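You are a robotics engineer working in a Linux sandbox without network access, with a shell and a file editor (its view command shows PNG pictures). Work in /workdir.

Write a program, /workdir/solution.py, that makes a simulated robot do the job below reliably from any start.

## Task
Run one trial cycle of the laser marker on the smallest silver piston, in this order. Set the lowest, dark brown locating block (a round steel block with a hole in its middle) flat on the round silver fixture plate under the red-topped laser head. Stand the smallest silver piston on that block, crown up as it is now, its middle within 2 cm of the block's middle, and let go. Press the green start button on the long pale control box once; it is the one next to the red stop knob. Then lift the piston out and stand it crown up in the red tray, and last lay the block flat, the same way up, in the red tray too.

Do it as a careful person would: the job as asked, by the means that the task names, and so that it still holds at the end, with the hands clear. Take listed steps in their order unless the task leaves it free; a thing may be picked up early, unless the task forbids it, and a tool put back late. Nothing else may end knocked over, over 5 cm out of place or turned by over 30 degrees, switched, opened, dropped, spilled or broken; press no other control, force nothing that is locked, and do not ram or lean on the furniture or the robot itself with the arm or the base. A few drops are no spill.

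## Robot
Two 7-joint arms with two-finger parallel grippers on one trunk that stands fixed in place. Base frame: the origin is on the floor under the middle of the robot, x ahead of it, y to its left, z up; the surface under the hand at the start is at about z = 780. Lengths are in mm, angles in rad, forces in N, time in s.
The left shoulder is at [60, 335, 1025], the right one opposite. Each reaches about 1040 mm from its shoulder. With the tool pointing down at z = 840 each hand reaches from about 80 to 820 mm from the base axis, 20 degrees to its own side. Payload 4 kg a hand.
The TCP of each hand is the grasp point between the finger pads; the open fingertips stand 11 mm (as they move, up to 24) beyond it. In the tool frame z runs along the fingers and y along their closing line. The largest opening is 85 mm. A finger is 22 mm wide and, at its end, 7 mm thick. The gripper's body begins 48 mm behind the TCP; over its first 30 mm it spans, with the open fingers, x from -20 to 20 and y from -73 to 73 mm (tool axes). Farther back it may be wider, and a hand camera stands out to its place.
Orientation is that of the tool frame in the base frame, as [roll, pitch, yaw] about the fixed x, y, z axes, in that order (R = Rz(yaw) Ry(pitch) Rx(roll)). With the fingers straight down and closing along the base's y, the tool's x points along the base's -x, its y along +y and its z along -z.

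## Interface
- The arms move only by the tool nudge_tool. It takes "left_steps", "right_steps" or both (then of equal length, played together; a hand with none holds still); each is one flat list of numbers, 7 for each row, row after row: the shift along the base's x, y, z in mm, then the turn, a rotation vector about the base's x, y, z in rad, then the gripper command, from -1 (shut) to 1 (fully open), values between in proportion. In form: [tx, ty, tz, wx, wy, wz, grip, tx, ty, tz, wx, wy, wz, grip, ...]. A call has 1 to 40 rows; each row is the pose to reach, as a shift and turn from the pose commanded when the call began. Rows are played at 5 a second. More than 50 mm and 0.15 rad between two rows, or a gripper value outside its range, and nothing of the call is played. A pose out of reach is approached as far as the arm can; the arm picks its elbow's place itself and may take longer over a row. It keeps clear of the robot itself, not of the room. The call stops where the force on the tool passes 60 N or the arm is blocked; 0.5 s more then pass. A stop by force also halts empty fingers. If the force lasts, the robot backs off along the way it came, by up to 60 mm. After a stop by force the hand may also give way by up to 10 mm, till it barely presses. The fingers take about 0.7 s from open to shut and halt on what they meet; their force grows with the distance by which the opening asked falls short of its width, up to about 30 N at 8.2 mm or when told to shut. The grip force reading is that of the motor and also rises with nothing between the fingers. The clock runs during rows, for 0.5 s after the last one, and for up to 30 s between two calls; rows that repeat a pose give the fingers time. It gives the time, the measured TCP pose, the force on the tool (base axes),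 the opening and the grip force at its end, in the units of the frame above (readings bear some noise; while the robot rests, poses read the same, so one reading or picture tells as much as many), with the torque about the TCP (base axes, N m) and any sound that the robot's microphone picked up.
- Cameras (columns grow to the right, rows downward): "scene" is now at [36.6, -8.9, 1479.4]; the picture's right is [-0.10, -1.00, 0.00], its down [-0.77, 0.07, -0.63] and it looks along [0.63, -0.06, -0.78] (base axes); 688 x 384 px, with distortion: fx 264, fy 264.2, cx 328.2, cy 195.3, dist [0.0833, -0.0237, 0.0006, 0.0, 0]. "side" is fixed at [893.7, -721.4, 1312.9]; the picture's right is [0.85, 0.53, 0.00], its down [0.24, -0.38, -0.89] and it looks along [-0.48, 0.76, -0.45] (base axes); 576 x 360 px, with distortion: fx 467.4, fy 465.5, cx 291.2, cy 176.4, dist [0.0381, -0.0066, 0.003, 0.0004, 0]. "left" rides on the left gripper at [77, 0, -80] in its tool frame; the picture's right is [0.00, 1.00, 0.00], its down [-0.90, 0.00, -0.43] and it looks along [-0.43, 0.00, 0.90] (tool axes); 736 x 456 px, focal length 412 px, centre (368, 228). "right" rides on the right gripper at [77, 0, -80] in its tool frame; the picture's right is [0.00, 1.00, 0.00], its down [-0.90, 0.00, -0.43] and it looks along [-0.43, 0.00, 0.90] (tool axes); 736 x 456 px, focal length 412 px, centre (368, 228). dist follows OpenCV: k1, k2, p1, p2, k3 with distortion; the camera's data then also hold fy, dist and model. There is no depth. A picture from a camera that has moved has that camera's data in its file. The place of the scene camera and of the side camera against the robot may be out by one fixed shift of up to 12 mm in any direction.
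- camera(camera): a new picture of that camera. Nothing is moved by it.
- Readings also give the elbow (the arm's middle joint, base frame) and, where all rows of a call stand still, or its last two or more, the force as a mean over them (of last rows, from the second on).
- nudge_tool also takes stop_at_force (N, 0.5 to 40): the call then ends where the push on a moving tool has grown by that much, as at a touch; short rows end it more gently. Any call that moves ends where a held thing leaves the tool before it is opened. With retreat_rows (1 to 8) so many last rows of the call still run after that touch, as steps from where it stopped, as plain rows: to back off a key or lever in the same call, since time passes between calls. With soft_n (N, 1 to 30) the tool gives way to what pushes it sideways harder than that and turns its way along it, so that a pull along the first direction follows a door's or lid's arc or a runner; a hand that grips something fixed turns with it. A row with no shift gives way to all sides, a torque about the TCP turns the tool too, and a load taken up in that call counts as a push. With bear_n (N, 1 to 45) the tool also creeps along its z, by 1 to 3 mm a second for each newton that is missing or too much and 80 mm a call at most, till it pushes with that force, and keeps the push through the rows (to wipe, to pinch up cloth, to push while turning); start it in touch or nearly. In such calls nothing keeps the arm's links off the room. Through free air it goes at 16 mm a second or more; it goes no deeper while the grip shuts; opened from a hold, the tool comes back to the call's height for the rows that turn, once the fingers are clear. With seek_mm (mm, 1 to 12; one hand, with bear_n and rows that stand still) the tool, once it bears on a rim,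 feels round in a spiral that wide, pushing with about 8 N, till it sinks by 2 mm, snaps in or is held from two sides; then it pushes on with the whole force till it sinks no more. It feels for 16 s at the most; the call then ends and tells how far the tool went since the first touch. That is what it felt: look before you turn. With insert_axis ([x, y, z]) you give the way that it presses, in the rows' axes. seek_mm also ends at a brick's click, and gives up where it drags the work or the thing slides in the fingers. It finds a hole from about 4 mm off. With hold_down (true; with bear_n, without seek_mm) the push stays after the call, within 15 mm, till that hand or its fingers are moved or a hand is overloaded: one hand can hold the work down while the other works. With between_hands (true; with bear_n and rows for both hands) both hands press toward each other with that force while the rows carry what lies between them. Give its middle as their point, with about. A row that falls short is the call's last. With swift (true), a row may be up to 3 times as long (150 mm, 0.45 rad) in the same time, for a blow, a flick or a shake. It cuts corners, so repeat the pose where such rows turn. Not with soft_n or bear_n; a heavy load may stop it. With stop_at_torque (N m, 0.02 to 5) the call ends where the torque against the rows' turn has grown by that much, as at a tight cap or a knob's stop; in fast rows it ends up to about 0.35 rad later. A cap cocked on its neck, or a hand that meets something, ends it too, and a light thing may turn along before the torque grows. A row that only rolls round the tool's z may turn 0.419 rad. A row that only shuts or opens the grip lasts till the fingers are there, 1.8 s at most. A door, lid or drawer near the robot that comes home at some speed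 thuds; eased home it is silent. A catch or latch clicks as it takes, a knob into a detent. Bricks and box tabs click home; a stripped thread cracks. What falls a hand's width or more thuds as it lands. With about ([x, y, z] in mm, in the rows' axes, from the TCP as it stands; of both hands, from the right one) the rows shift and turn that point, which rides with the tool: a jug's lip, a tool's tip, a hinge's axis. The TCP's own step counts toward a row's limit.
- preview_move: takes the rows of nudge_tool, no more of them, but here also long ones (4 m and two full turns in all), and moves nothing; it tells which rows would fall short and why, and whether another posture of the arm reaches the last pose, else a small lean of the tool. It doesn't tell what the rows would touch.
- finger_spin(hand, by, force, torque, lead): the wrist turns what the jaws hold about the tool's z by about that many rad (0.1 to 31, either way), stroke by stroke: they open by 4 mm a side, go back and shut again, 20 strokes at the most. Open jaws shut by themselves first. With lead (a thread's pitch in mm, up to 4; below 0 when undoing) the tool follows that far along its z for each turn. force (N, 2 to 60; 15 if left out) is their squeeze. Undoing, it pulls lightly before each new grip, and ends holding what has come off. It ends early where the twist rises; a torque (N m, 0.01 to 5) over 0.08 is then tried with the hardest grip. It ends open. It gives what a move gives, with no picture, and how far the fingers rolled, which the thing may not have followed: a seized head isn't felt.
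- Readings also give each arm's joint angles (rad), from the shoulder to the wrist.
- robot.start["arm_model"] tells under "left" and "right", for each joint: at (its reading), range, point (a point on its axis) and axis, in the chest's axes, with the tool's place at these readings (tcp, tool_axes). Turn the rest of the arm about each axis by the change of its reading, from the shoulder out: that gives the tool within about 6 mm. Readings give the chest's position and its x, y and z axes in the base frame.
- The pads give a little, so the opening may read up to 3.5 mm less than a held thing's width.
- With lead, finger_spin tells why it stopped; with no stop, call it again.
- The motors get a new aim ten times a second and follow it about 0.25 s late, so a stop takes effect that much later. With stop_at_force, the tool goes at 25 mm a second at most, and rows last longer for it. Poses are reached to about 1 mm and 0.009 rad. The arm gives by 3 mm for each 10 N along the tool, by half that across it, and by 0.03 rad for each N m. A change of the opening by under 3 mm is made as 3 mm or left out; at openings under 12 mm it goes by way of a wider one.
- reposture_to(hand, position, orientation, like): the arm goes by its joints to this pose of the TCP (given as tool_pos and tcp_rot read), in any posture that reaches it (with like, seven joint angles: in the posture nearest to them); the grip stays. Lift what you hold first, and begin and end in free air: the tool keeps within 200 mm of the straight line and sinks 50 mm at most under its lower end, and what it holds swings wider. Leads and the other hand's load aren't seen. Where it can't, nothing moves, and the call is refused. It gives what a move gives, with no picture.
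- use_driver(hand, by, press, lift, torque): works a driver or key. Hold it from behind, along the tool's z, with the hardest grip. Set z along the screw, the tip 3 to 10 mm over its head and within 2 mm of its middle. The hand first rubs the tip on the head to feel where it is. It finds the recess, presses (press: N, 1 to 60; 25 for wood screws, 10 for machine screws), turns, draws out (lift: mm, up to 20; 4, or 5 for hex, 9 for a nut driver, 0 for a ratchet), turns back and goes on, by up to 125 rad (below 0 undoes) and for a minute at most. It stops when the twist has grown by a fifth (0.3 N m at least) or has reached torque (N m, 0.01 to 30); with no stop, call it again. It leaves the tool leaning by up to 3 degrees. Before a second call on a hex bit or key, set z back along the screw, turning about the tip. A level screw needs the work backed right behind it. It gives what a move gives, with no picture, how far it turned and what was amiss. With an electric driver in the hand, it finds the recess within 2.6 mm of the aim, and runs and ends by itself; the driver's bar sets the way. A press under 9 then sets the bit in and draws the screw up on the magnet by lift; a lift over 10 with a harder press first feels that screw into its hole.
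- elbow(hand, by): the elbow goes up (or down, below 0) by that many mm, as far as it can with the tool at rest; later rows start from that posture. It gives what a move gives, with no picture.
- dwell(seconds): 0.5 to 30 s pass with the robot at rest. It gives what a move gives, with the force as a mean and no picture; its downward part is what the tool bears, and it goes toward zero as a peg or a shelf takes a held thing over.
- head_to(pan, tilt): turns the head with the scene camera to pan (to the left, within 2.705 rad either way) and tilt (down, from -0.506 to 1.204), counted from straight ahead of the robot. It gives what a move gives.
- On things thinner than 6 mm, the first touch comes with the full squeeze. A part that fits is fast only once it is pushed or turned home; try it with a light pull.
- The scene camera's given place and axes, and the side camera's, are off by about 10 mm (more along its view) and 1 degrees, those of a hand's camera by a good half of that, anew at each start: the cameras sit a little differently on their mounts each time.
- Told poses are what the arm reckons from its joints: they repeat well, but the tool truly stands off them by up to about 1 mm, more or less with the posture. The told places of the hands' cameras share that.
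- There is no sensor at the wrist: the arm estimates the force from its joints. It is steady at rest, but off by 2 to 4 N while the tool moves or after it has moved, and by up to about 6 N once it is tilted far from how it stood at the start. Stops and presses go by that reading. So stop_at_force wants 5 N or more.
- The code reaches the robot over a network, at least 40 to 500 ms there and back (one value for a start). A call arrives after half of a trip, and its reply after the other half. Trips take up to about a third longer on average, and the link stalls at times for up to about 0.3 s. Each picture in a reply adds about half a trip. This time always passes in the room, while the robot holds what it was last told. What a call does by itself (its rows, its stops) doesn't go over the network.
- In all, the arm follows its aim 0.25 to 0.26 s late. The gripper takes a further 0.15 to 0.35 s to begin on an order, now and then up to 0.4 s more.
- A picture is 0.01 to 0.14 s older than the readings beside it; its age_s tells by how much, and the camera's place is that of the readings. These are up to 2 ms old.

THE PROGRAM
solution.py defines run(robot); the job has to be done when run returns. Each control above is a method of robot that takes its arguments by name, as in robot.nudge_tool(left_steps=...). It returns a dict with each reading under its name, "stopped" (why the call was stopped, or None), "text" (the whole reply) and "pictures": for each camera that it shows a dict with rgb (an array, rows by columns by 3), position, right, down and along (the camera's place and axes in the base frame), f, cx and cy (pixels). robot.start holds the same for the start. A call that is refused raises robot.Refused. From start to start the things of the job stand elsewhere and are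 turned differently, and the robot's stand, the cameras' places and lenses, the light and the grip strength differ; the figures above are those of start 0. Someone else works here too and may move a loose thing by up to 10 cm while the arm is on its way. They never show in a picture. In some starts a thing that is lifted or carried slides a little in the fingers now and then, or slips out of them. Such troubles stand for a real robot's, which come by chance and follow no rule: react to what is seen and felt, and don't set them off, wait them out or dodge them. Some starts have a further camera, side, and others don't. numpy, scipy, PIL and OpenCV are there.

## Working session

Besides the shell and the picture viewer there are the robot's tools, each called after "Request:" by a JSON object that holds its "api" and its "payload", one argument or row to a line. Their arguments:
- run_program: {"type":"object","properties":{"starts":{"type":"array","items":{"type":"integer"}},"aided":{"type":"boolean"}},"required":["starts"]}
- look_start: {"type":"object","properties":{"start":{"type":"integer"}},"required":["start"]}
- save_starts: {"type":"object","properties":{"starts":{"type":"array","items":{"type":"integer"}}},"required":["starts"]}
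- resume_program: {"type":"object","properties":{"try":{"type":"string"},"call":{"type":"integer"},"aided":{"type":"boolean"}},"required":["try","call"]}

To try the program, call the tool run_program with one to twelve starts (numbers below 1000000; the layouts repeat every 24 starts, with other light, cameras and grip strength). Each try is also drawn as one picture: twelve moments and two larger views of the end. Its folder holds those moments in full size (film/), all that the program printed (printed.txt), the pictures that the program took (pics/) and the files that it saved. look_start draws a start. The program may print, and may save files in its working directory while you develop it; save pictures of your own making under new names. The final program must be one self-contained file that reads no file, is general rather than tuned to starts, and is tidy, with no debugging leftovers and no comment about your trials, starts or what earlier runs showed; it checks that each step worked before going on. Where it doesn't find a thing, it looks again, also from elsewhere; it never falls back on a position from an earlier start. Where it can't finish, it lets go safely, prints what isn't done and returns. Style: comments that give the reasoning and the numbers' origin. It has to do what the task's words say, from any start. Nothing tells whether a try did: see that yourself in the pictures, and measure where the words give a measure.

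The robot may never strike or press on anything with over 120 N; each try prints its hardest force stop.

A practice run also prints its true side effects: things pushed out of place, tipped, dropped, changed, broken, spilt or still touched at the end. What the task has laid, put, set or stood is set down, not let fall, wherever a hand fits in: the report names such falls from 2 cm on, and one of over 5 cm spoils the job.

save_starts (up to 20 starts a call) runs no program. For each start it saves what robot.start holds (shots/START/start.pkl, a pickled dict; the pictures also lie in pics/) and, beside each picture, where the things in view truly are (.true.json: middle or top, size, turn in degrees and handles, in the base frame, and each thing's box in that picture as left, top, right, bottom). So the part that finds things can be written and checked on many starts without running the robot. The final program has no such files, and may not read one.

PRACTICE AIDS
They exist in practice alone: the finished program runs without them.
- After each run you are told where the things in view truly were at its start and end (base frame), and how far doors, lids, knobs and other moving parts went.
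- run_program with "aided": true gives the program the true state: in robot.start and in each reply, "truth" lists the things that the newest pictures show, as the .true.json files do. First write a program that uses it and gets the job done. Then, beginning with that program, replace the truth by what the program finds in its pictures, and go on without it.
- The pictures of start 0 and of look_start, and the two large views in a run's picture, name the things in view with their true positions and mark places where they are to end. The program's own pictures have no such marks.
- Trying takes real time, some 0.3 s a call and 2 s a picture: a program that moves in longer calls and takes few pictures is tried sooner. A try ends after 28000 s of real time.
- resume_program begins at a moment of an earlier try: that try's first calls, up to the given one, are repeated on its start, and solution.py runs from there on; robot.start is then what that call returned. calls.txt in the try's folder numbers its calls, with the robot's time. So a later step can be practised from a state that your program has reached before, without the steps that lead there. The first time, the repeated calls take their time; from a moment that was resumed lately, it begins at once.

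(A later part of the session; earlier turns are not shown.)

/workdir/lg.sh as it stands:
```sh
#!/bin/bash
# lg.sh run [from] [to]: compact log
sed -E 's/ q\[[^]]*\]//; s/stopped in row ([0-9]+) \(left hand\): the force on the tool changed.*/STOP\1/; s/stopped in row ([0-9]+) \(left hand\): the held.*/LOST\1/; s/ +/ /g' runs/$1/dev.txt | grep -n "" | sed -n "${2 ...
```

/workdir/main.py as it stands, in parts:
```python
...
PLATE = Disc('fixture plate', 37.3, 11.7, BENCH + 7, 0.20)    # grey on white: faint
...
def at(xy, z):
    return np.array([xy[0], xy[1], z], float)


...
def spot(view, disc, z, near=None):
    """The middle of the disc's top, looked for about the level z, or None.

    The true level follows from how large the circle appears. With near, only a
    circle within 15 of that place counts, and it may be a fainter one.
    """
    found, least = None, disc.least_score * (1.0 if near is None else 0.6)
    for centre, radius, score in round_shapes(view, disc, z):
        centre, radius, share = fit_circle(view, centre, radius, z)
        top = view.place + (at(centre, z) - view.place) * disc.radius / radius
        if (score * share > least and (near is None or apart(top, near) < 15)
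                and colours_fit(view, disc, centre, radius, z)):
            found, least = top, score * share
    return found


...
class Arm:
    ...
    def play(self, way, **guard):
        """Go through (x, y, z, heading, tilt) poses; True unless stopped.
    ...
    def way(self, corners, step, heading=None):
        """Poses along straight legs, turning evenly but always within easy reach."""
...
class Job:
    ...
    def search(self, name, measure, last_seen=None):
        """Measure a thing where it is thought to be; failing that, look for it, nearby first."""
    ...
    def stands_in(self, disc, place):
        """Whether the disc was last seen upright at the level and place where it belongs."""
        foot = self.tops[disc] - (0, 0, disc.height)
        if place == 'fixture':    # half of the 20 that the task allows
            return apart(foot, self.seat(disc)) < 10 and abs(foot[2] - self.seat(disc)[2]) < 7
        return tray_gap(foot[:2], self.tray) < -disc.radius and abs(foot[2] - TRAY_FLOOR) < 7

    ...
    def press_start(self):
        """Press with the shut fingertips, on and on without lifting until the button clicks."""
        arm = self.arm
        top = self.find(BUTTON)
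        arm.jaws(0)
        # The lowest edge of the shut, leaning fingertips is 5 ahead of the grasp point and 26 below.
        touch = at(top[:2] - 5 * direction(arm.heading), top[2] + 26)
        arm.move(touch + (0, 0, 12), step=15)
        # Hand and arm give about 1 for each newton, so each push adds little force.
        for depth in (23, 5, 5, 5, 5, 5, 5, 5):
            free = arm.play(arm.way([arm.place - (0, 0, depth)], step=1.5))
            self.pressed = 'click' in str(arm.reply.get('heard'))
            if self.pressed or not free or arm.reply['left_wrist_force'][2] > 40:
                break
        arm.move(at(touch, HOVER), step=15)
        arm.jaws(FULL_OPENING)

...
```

View /workdir/runs/004_start21/pics/170_left.png

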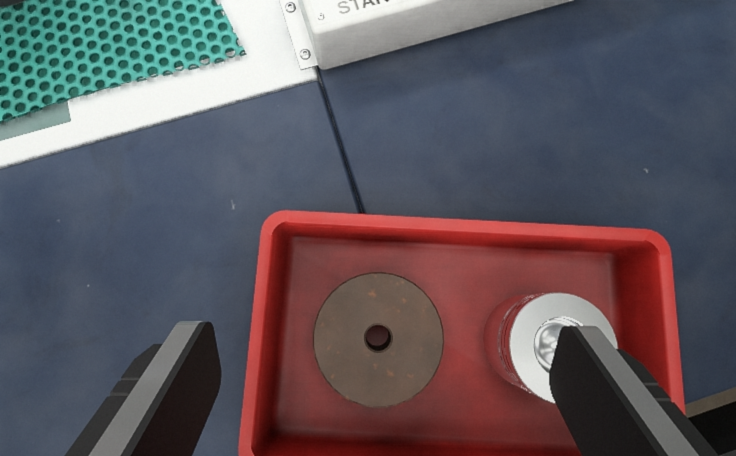

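Request:
{"api": "run_program", "payload": {
  "starts": [3,27,28,29]
}}

```text
start 3: the program ran to its end; ended at 302 s after 255 calls; force stops 0; side effects: none; picture: runs/009_start3/film.png
truly, at the start (base frame, mm): low dark locating block middle [300.0, 151.0, 797.0], turned -31.0 degrees; marking fixture top [741.0, 256.0, 781.0], turned -90.0 degrees; small silver piston middle [418.0, 146.0, 804.0], turned -37.0 degrees; green start button middle [538.0, -325.0, 826.0], slid to -0.0 (shut 0.0, open 2.0); reject tray top [387.0, -233.0, 784.0], turned 146.0 degrees; red reject tray middle [387.0, -233.0, 802.0], turned 146.0 degrees; red stop knob middle [538.0, -391.0, 852.0], slid to 0.0 (shut 0.0, open 7.0); extractor switch middle [535.0, -458.0, 834.0], turned to 40.0 degrees (shut -40.0, open 40.0); dark piston middle [657.0, -87.0, 822.0], turned 28.0 degrees; dark piston middle [684.0, 34.0, 822.0], turned -75.0 degrees; grade dial middle [535.0, -522.0, 834.0], turned to -45.0 degrees (shut -45.0, open 45.0); computer mouse middle [685.0, -350.0, 802.0], turned -78.0 degrees
truly, at the end (base frame, mm): low dark locating block middle [346.0, -205.0, 801.0], turned 49.0 degrees; marking fixture top [741.0, 256.0, 781.0], turned -90.0 degrees; small silver piston middle [421.0, -254.0, 808.0], turned -82.0 degrees; green start button middle [538.0, -325.0, 826.0], slid to -0.0 (shut 0.0, open 2.0); reject tray top [387.0, -233.0, 784.0], turned 146.0 degrees; red reject tray middle [387.0, -233.0, 802.0], turned 146.0 degrees; red stop knob middle [538.0, -391.0, 852.0], slid to 0.0 (shut 0.0, open 7.0); extractor switch middle [535.0, -458.0, 834.0], turned to 40.0 degrees (shut -40.0, open 40.0); dark piston middle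 [657.0, -87.0, 822.0], turned 28.0 degrees; computer mouse middle [685.0, -350.0, 802.0], turned -78.0 degrees; grade dial middle [535.0, -522.0, 834.0], turned to -45.0 degrees (shut -45.0, open 45.0); blue mouse mat middle [725.0, -307.0, 781.0], turned -78.0 degrees; blue reset button middle [538.0, -581.0, 826.0], slid to -0.0 (shut 0.0, open 2.0); dark piston middle [684.0, 34.0, 822.0], turned -75.0 degrees; silver piston middle [783.0, -240.0, 821.0], turned -30.0 degrees; small cleaning brush middle [640.0, -550.0, 797.0], turned -90.0 degrees
truly, parts that move: green start button slides from 0 (shut) to 2 (open) mm: -0 at the start, -0 to 1.6 on the way, -0 at the end; red stop knob slides from 0 (shut) to 7 (open) mm: 0 at the start, 0 to 0 on the way, 0 at the end; extractor switch turns from -40 (shut) to 40 (open) degrees: 40 at the start, 40 to 40 on the way, 40 at the end; grade dial turns from -45 (shut) to 45 (open) degrees: -45 at the start, -45 to -45 on the way, -45 at the end; blue reset button slides from 0 (shut) to 2 (open) mm: -0 at the start, -0 to -0 on the way, -0 at the end; laser head slides from 0 (shut) to 60 (open) mm: -0 at the start, -0 to -0 on the way, -0 at the end; bench scale tare button slides from 0 (shut) to 2 (open) mm: -0 at the start, -0 to -0 on the way, -0 at the end; power button slides from 0 (shut) to 2 (open) mm: -0 at the start, -0 to -0 on the way, -0 at the end
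The trial cycle is done.

start 27: the program ran to its end; ended at 298 s after 230 calls; force stops 0; side effects: none; picture: runs/009_start27/film.png
truly, at the start (base frame, mm): low dark locating block middle [300.0, 151.0, 797.0], turned -31.0 degrees; marking fixture top [741.0, 256.0, 781.0], turned -90.0 degrees; small silver piston middle [418.0, 146.0, 804.0], turned -37.0 degrees; green start button middle [538.0, -325.0, 826.0], slid to -0.0 (shut 0.0, open 2.0); reject tray top [387.0, -233.0, 784.0], turned 146.0 degrees; red reject tray middle [387.0, -233.0, 802.0], turned 146.0 degrees; red stop knob middle [538.0, -391.0, 852.0], slid to 0.0 (shut 0.0, open 7.0); dark piston middle [657.0, -87.0, 822.0], turned 28.0 degrees; extractor switch middle [535.0, -457.0, 834.0], turned to 40.0 degrees (shut -40.0, open 40.0); dark piston middle [684.0, 34.0, 822.0], turned -75.0 degrees; computer mouse middle [685.0, -350.0, 802.0], turned -78.0 degrees; blue mouse mat middle [725.0, -306.0, 781.0], turned -77.0 degrees; dark piston middle [781.0, -60.0, 822.0], turned 10.0 degrees; grade dial middle [535.0, -522.0, 834.0], turned to -45.0 degrees (shut -45.0, open 45.0)
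truly, at the end (base frame, mm): low dark locating block middle [346.0, -205.0, 801.0], turned 39.0 degrees; marking fixture top [741.0, 256.0, 781.0], turned -90.0 degrees; small silver piston middle [422.0, -256.0, 808.0], turned -81.0 degrees; green start button middle [538.0, -325.0, 826.0], slid to -0.0 (shut 0.0, open 2.0); reject tray top [387.0, -233.0, 784.0], turned 146.0 degrees; red reject tray middle [387.0, -233.0, 802.0], turned 146.0 degrees; red stop knob middle [538.0, -391.0, 852.0], slid to 0.0 (shut 0.0, open 7.0); extractor switch middle [535.0, -457.0, 834.0], turned to 40.0 degrees (shut -40.0, open 40.0); dark piston middle [657.0, -87.0, 822.0], turned 28.0 degrees; computer mouse middle [685.0, -350.0, 802.0], turned -78.0 degrees; grade dial middle [535.0, -522.0, 834.0], turned to -45.0 degrees (shut -45.0, open 45.0); blue mouse mat middle [725.0, -306.0, 781.0], turned -77.0 degrees; blue reset button middle [538.0, -581.0, 826.0], slid to -0.0 (shut 0.0, open 2.0); dark piston middle [684.0, 34.0, 822.0], turned -75.0 degrees; silver piston middle [783.0, -240.0, 821.0], turned -30.0 degrees; small cleaning brush middle [640.0, -550.0, 797.0], turned -90.0 degrees
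truly, parts that move: green start button slides from 0 (shut) to 2 (open) mm: -0 at the start, -0 to 1.8 on the way, -0 at the end; red stop knob slides from 0 (shut) to 7 (open) mm: 0 at the start, 0 to 0 on the way, 0 at the end; extractor switch turns from -40 (shut) to 40 (open) degrees: 40 at the start, 40 to 40 on the way, 40 at the end; grade dial turns from -45 (shut) to 45 (open) degrees: -45 at the start, -45 to -45 on the way, -45 at the end; blue reset button slides from 0 (shut) to 2 (open) mm: -0 at the start, -0 to -0 on the way, -0 at the end; laser head slides from 0 (shut) to 60 (open) mm: -0 at the start, -0 to -0 on the way, -0 at the end; power button slides from 0 (shut) to 2 (open) mm: -0 at the start, -0 to -0 on the way, -0 at the end; bench scale tare button slides from 0 (shut) to 2 (open) mm: -0 at the start, -0 to -0 on the way, -0 at the end
The trial cycle is done.

start 28: the program ran to its end; ended at 284 s after 228 calls; force stops 0; side effects: none; picture: runs/009_start28/film.png
truly, at the start (base frame, mm): low dark locating block middle [492.0, 221.0, 797.0], turned 167.0 degrees; marking fixture top [741.0, 306.0, 781.0], turned -90.0 degrees; small silver piston middle [299.0, 203.0, 804.0], turned -54.0 degrees; green start button middle [538.0, -275.0, 826.0], slid to -0.0 (shut 0.0, open 2.0); reject tray top [403.0, -221.0, 784.0], turned -141.0 degrees; red reject tray middle [403.0, -221.0, 802.0], turned -141.0 degrees; red stop knob middle [538.0, -341.0, 852.0], slid to 0.0 (shut 0.0, open 7.0); dark piston middle [684.0, 84.0, 822.0], turned -75.0 degrees; dark piston middle [657.0, -37.0, 822.0], turned 28.0 degrees
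truly, at the end (base frame, mm): low dark locating block middle [447.0, -186.0, 801.0], turned 154.0 degrees; marking fixture top [741.0, 306.0, 781.0], turned -90.0 degrees; small silver piston middle [377.0, -243.0, 808.0], turned -11.0 degrees; green start button middle [538.0, -275.0, 826.0], slid to -0.0 (shut 0.0, open 2.0); reject tray top [404.0, -220.0, 784.0], turned -141.0 degrees; red reject tray middle [404.0, -220.0, 802.0], turned -141.0 degrees; red stop knob middle [538.0, -341.0, 852.0], slid to 0.0 (shut 0.0, open 7.0); extractor switch middle [535.0, -408.0, 834.0], turned to 40.0 degrees (shut -40.0, open 40.0); grade dial middle [535.0, -472.0, 834.0], turned to -45.0 degrees (shut -45.0, open 45.0); dark piston middle [657.0, -37.0, 822.0], turned 28.0 degrees; computer mouse middle [685.0, -300.0, 802.0], turned -78.0 degrees; blue reset button middle [538.0, -531.0, 826.0], slid to -0.0 (shut 0.0, open 2.0); blue mouse mat middle [725.0, -257.0, 781.0], turned -78.0 degrees; small cleaning brush middle [640.0, -500.0, 797.0], turned -90.0 degrees
truly, parts that move: green start button slides from 0 (shut) to 2 (open) mm: -0 at the start, -0 to 2.5 on the way, -0 at the end; red stop knob slides from 0 (shut) to 7 (open) mm: 0 at the start, 0 to 0 on the way, 0 at the end; laser head slides from 0 (shut) to 60 (open) mm: -0 at the start, -0 to -0 on the way, -0 at the end; extractor switch turns from -40 (shut) to 40 (open) degrees: 40 at the start, 40 to 40 on the way, 40 at the end; grade dial turns from -45 (shut) to 45 (open) degrees: -45 at the start, -45 to -45 on the way, -45 at the end; blue reset button slides from 0 (shut) to 2 (open) mm: -0 at the start, -0 to -0 on the way, -0 at the end; power button slides from 0 (shut) to 2 (open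) mm: -0 at the start, -0 to -0 on the way, -0 at the end; bench scale tare button slides from 0 (shut) to 2 (open) mm: -0 at the start, -0 to -0 on the way, -0 at the end
The trial cycle is done.

start 29: the program ran to its end; ended at 353 s after 244 calls; force stops 0; side effects: none; picture: runs/009_start29/film.png
truly, at the start (base frame, mm): low dark locating block middle [467.0, 229.0, 797.0], turned -75.0 degrees; marking fixture top [741.0, 256.0, 781.0], turned -90.0 degrees; small silver piston middle [267.0, 114.0, 804.0], turned -102.0 degrees; green start button middle [538.0, -325.0, 826.0], slid to -0.0 (shut 0.0, open 2.0); reject tray top [327.0, -63.0, 784.0], turned 120.0 degrees; red reject tray middle [327.0, -63.0, 802.0], turned 120.0 degrees; dark piston middle [684.0, 34.0, 822.0], turned -75.0 degrees
truly, at the end (base frame, mm): low dark locating block middle [305.0, -26.0, 801.0], turned 180.0 degrees; marking fixture top [741.0, 256.0, 781.0], turned -90.0 degrees; small silver piston middle [347.0, -99.0, 808.0], turned -126.0 degrees; green start button middle [538.0, -325.0, 826.0], slid to -0.0 (shut 0.0, open 2.0); reject tray top [327.0, -63.0, 784.0], turned 120.0 degrees; red reject tray middle [327.0, -63.0, 802.0], turned 120.0 degrees; dark piston middle [657.0, -87.0, 822.0], turned 28.0 degrees; dark piston middle [684.0, 34.0, 822.0], turned -75.0 degrees; red stop knob middle [538.0, -391.0, 852.0], slid to 0.0 (shut 0.0, open 7.0); blue reset button middle [538.0, -581.0, 826.0], slid to -0.0 (shut 0.0, open 2.0); grade dial middle [535.0, -522.0, 834.0], turned to -45.0 degrees (shut -45.0, open 45.0)
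truly, parts that move: green start button slides from 0 (shut) to 2 (open) mm: -0 at the start, -0 to 2.5 on the way, -0 at the end; blue reset button slides from 0 (shut) to 2 (open) mm: -0 at the start, -0 to -0 on the way, -0 at the end; grade dial turns from -45 (shut) to 45 (open) degrees: -45 at the start, -45 to -45 on the way, -45 at the end; laser head slides from 0 (shut) to 60 (open) mm: -0 at the start, -0 to -0 on the way, -0 at the end; red stop knob slides from 0 (shut) to 7 (open) mm: 0 at the start, 0 to 0 on the way, 0 at the end; extractor switch turns from -40 (shut) to 40 (open) degrees: 40 at the start, 40 to 40 on the way, 40 at the end; bench scale tare button slides from 0 (shut) to 2 (open) mm: -0 at the start, -0 to -0 on the way, -0 at the end; power button slides from 0 (shut) to 2 (open) mm: -0 at the start, -0 to -0 on the way, -0 at the end
The trial cycle is done.
```

```bash
cd /workdir && cat > ev.sh <<'E'
#!/bin/bash
# ev.sh run-prefix: notable events of each try
for d in runs/$1_start*; do echo "== $d $(tail -1 $d/printed.txt)"; ./lg.sh ${d#runs/} | grep -E "!!|put_aside|stand_up|pick .* False|stands_in.*False|has_moved.*True|LOST|blocked|fell short|thud|reposture" | grep -v "^1:reposture" | cut -c1-130
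grep -A0 measure_hang $d/dev.txt | awk -F'[][,]' '{z=$(NF-1); if (z<-34||z>-24) printf "%s ",z} END{print ""}'; grep -c "click" $d/dev.txt | sed 's/^/clicks /'; grep -B1 "^measure_hang" $d/dev.txt | grep -c "> None" | sed 's/^/unseen /'; done
E
chmod +x ev.sh; ./ev.sh 009; ./lg.sh 009_start3 | grep -E "^[0-9]+:(play|pick|set_down|transfer)" | sed -n '44,150p' | cut -c1-75 | sed 's/play -> //' | paste - - | column -t -s$'\t'
```

```text
== runs/009_start27 The trial cycle is done.
-- -- -- -- -- -- -- -- -- -- -- -- -- -- -- -- -- -- -- -- -- -- -- -- -- -- -- -- -- -- -- -- -- -- -- -- -- -- -- -- -- -- -- -- -- -- -- -- -- -- -- -- -- 
clicks 1
unseen 0
== runs/009_start28 The trial cycle is done.
-- -- -- -- -- -- -- -- -- -- -- -- -- -- -- -- -- -- -- -- -- -- -- -- -- -- -- -- -- -- -- -- -- -- -- -- -- -- -- -- -- -- -- -- -- -- -- -- -- -- 
clicks 1
unseen 0
== runs/009_start29 The trial cycle is done.
298:put_aside [] -> None 
-- -- -- -- -- -- -- -- -- -- -- -- -- -- -- -- -- -- -- -- --  -38.9 --  -39.9 --  -46.3 --  -45.7 --  -46.1 -- -- -- -- -- -- --  -37.5 -- -- -- -- -- -- -- -- -- -- -- -- -- -- -- -- -- -- -- -- 
clicks 1
unseen 0
== runs/009_start3 The trial cycle is done.
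162:!! set_down [[742.2, 256.8, 787.0]] Hindered 
163:!! play Slipped 
164:!! put_aside [] Slipped 
-- -- -- -- -- -- -- -- -- -- -- -- -- -- -- -- -- -- -- -- -- -- -- -- -- -- -- -- -- -- -- -- -- -- -- -- -- -- -- -- -- -- -- -- -- -- -- -- -- -- -- -- -- -- -- -- -- 
clicks 1
unseen 1bash: column: command not found
```

```bash
cd /workdir && sed -i 's/grep -A0 measure_hang/grep measure_hang/' ev.sh; ./lg.sh 009_start3 135 185 | grep -v "^[0-9]*:look"; echo; ./lg.sh 009_start29 225 300 | grep -E "play|hang|put|pick" | cut -c1-100
```

```text
135:tray_has_moved -> False 
136:play -> True @[582.5, 256.4, 867.2] h0.00 t97.3 w71.2 F[-0.3, -0.1, -8.8] 
138:spot ['V', 'block', 873.9] {'near': [583.1, 256.3, 873.9]} -> [583.7, 256.6, 873.7] 
139:measure_hang [] -> V [1.2, 0.2, -27.5]
140:tray_has_moved -> False 
141:play -> True @[639.4, 256.3, 866.8] h0.00 t98.6 w70.4 F[-1.8, 0.6, -9.1] 
143:spot ['V', 'block', 873.27] {'near': [640.6, 256.5, 873.3]} -> [639.5, 256.6, 871.2] 
144:measure_hang [] -> V [0.1, 0.3, -29.6]
145:tray_has_moved -> False 
146:play -> True @[651.8, 256.9, 869.9] h0.00 t99.7 w70.4 F[-0.9, -0.2, -9.4] 
148:spot ['V', 'block', 874.33] {'near': [651.9, 257.2, 874.3]} -> [652.9, 257.5, 874.7] 
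149:measure_hang [] -> V [1.1, 0.6, -29.2]
150:tray_has_moved -> False 
151:play -> True @[742.9, 256.9, 869.9] h0.00 t102.0 w70.4 F[-0.3, 0.2, -10.5] 
153:spot ['V', 'block', 874.71] {'near': [744.0, 257.5, 874.7]} -> [743.5, 257.1, 874.2] 
154:measure_hang [] -> V [0.6, 0.2, -29.7]
155:tray_has_moved -> False 
156:play -> True @[741.1, 257.0, 869.7] h-0.00 t103.0 w70.4 F[-0.3, -0.3, -11.3] 
157:play -> False @[742.7, 256.1, 843.8] h0.00 t105.1 w70.4 F[0.7, 1.0, 0.5] STOP7
159:spot ['V', 'block', 848.12] {'near': [743.3, 256.3, 848.1]} -> None 
160:spot ['V', 'block', 828.12] {'near': [743.3, 256.3, 848.1]} -> None 
161:measure_hang [] -> V [0.6, 0.2, -29.7]
162:!! set_down [[742.2, 256.8, 787.0]] Hindered 
163:!! play Slipped 
164:!! put_aside [] Slipped 
165:jaws [85.0] -> None @[741.2, 256.3, 845.4] h0.00 t109.2 w84.8 F[-1.6, -0.6, 0.6] 
166:play -> True @[741.1, 256.2, 870.2] h0.00 t110.4 w84.8 F[-1.9, 0.6, 0.8] 
167:transfer ['block', 'fixture'] -> None 
168:play -> True @[741.2, 256.6, 870.5] h0.00 t111.2 w84.8 F[-1.9, 0.4, 1.0] 
169:play -> True @[612.3, 256.8, 869.0] h0.00 t113.2 w84.8 F[-0.4, 0.5, 2.0] 
170:play -> True @[612.8, 257.4, 897.6] h0.00 t114.2 w84.8 F[-0.6, -0.6, 1.7] 
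171:play -> True @[611.3, 253.8, 965.3] h-0.00 t115.6 w84.8 F[-2.5, 0.9, 0.9] 
173:spot ['V', 'block', 814.0] -> [759.2, 260.1, 823.8] 
174:find ['block'] -> [759.2, 260.1, 823.8] 
175:play -> True @[612.4, 260.7, 939.8] h0.00 t116.6 w84.8 F[-1.2, 0.3, 1.1] 
176:play -> True @[611.7, 259.0, 871.3] h0.00 t117.8 w84.8 F[-1.9, 0.7, 2.0] 
177:play -> True @[744.9, 260.3, 872.2] h-0.00 t120.2 w84.8 F[-1.7, -1.9, 0.8] 
179:spot ['V', 'block', 823.76] {'near': [759.2, 260.1, 823.8]} -> [758.7, 260.4, 823.4] 
180:play -> True @[758.5, 260.5, 851.1] h0.01 t121.3 w84.8 F[-0.1, 0.3, 0.5] 
181:play -> True @[758.8, 260.6, 817.3] h-0.00 t123.3 w84.8 F[-1.4, 0.2, 1.5] 
183:spot ['V', 'block', 823.45] {'near': [758.7, 260.4, 823.4]} -> [758.5, 260.1, 823.7] 
184:jaws [0] -> None @[758.2, 260.8, 818.4] h-0.01 t125.5 w71.6 F[0.0, 1.1, 1.5] 
185:pick ['block'] -> True 

226:play -> True @[737.6, 255.9, 865.2] h-0.00 t165.9 w55.2 F[-0.4, -0.2, -2.8] 
227:play -> True @[736.0, 255.2, 862.2] h0.00 t166.8 w55.2 F[0.2, -0.4, -1.6] 
228:play -> False @[736.5, 255.3, 855.5] h-0.00 t169.6 w55.2 F[0.5, 0.2, 0.5] STOP10
231:measure_hang [] -> V [-1.9, -0.8, -34.0]
233:play -> True @[736.6, 255.8, 870.1] h0.00 t172.9 w85.2 F[-0.7, 0.9, -2.2] 
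235:play -> True @[736.6, 255.3, 869.7] h-0.00 t173.9 w85.2 F[-0.7, -0.1, -1.7] 
236:play -> True @[603.8, 255.8, 870.7] h-0.00 t176.1 w85.2 F[0.6, 0.8, -1.6] 
237:play -> True @[603.8, 255.6, 896.5] h0.00 t177.3 w85.2 F[-0.6, 1.1, -0.8] 
238:play -> True @[603.8, 255.5, 965.4] h0.00 t178.9 w85.2 F[0.1, 0.0, -2.2] 
244:play -> True @[520.9, -300.3, 938.8] h-0.94 t184.1 w85.2 F[0.7, -0.3, -1.8] 
249:play -> True @[533.9, -322.2, 867.6] h-0.94 t189.1 w0.0 F[0.0, 0.9, -1.5] 
250:play -> True @[534.1, -322.4, 852.4] h-0.94 t193.1 w0.0 F[-1.8, 4.8, 7.9] click heard: click
251:play -> True @[534.3, -320.5, 931.3] h-0.95 t195.1 w0.0 F[1.1, -0.5, -0.6] 
252:play -> True @[533.8, -322.1, 940.8] h-0.95 t196.1 w0.0 F[0.5, 0.9, -1.3] 
255:play -> True @[604.4, 255.3, 965.1] h0.00 t202.8 w85.2 F[0.2, -0.1, -1.6] 
259:play -> True @[603.4, 253.4, 940.0] h0.01 t204.3 w85.2 F[0.0, -0.7, -1.2] 
260:play -> True @[604.9, 255.0, 871.2] h0.01 t205.8 w85.2 F[-0.2, 0.7, 0.1] 
261:play -> True @[724.3, 255.4, 872.4] h0.00 t208.3 w85.2 F[-2.0, 0.5, -0.5] 
264:play -> True @[734.0, 254.9, 871.6] h0.01 t209.7 w85.2 F[-2.2, -0.2, -1.7] 
265:play -> True @[735.2, 254.2, 851.6] h0.00 t211.3 w85.2 F[-0.3, -0.7, -0.8] 
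269:pick ['piston'] -> True 
270:play -> True @[735.5, 254.1, 865.9] h0.01 t215.2 w55.2 F[-0.7, 0.3, -0.4] 
273:measure_hang [] -> V [-0.8, 1.7, -38.9]
275:play -> True @[733.9, 254.7, 871.4] h0.00 t216.9 w55.2 F[-0.3, 0.2, -3.6] 
278:measure_hang [] -> V [0.4, 1.2, -39.9]
280:play -> True @[695.9, 255.5, 872.5] h0.01 t218.5 w55.2 F[1.1, -0.2, -1.8] 
283:measure_hang [] -> V [-0.2, -1.2, -46.3]
285:play -> True @[655.3, 254.7, 871.9] h0.00 t220.3 w55.2 F[0.6, -1.0, -2.2] 
288:measure_hang [] -> V [-0.0, -0.4, -45.7]
290:play -> True @[615.0, 254.8, 872.0] h0.00 t221.9 w55.2 F[0.1, -0.2, -1.3] 
293:measure_hang [] -> V [0.7, -0.7, -46.1]
295:play -> False @[615.3, 255.0, 828.7] h0.01 t228.3 w55.2 F[-0.6, 1.1, -0.7] STOP26
297:play -> True @[615.4, 255.0, 870.3] h0.00 t231.7 w85.2 F[0.0, -0.4, -2.2] 
298:put_aside [] -> None 
300:play -> True @[615.2, 254.9, 868.7] h0.00 t232.7 w85.2 F[0.7, -0.2, -0.7] 
```

```bash
cd /workdir && cat > t5.py <<'E'
import re,glob,numpy as np
for d in sorted(glob.glob('runs/00[89]_*')):
    L=open(d+'/dev.txt').read().split('\n')
    i=[k for k,l in enumerate(L) if l.startswith("find ['fixture")][-1]
    top=np.array(eval(L[i].split('->')[1])); p=np.array(eval(re.search(r'@(\[.*?\])',L[i-3]).group(1)))
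    cam=p+(15,0,110)
    k=cam+(top-cam)*(787-cam[2])/(top[2]-cam[2])
    F=np.array([min((741,791),key=lambda x:abs(x-top[0])),min((256,306,356),key=lambda x:abs(x-top[1]))])
    print(d,np.round(top[:2]-F,1),top[2],np.round(k[:2]-F,1))
E
python t5.py
```

```text
runs/008_start24 [-3.   0.5] 801.4 [3.1 0.9]
runs/008_start25 [-1.9  0.4] 792.5 [0.5 0.3]
runs/008_start26 [-4.6  2.7] 803.3 [2.2 3.4]
runs/008_start3 [-3.5  2.9] 801.2 [2.3 2.8]
runs/009_start27 [-0.9  0.9] 793.0 [1.6 0.9]
runs/009_start28 [-1.1  1.2] 791.8 [1.  1.1]
runs/009_start29 [-6.9 -1.2] 800.6 [-1.4 -1.5]
runs/009_start3 [1.2 0.8] 791.2 [2.9 0.7]
```

```bash
cd /workdir && python - <<'E'
s=open('main.py').read()
def rep(a,b,n=1):
    global s
    assert s.count(a)==n,(s.count(a),a)
    s=s.replace(a,b)
rep("""        top = view.place + (at(centre, z) - view.place) * disc.radius / radius
""","""        nearer = 1.0 if disc is PLATE else disc.radius / radius    # its edge is too soft for that
        top = view.place + (at(centre, z) - view.place) * nearer
""")
rep("""            if self.pressed or not free or arm.reply['left_wrist_force'][2] > 40:
                break
""","""            if self.pressed or not free or arm.reply['left_wrist_force'][2] > 45:
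                break
        if self.pressed:    # it clicks part way; take it to the end of its travel
            arm.play(arm.way([arm.place - (0, 0, 12)], step=1.5))
""")
open('main.py','w').write(s)
E
grep -n -A18 "def press_start" main.py; grep -n -B2 -A12 "def play" main.py
```

```text
1055:    def press_start(self):
1056-        """Press with the shut fingertips, on and on without lifting until the button clicks."""
1057-        arm = self.arm
1058-        top = self.find(BUTTON)
1059-        arm.jaws(0)
1060-        # The lowest edge of the shut, leaning fingertips is 5 ahead of the grasp point and 26 below.
1061-        touch = at(top[:2] - 5 * direction(arm.heading), top[2] + 26)
1062-        arm.move(touch + (0, 0, 12), step=15)
1063-        # Hand and arm give about 1 for each newton, so each push adds little force.
1064-        for depth in (23, 5, 5, 5, 5, 5, 5, 5):
1065-            free = arm.play(arm.way([arm.place - (0, 0, depth)], step=1.5))
1066-            self.pressed = 'click' in str(arm.reply.get('heard'))
1067-            if self.pressed or not free or arm.reply['left_wrist_force'][2] > 45:
1068-                break
1069-        if self.pressed:    # it clicks part way; take it to the end of its travel
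1070-            arm.play(arm.way([arm.place - (0, 0, 12)], step=1.5))
1071-        arm.move(at(touch, HOVER), step=15)
1072-        arm.jaws(FULL_OPENING)
1073-
499-        return not stopped
500-
501:    def play(self, way, **guard):
502-        """Go through (x, y, z, heading, tilt) poses; True unless stopped.
503-
504-        Rows are the difference to the measured pose, which makes up for any sag.
505-        """
506-        for first in range(0, len(way), 40):
507-            rows = [[*(pose[:3] - self.place),
508-                     *Rotation.from_matrix(hand_axes(*pose[3:]) @ self.axes.T).as_rotvec()]
509-                    for pose in way[first:first + 40]]
510-            if not self.nudge(rows, **guard):
511-                return False
512-        return True
513-
```

```bash
cd /workdir && sed -i 's/arm.place - (0, 0, 12)\], step=1.5/arm.place - (0, 0, 5)], step=1.5/' main.py && cat main.py shim.py > solution.py
```

```text
(no output)
```

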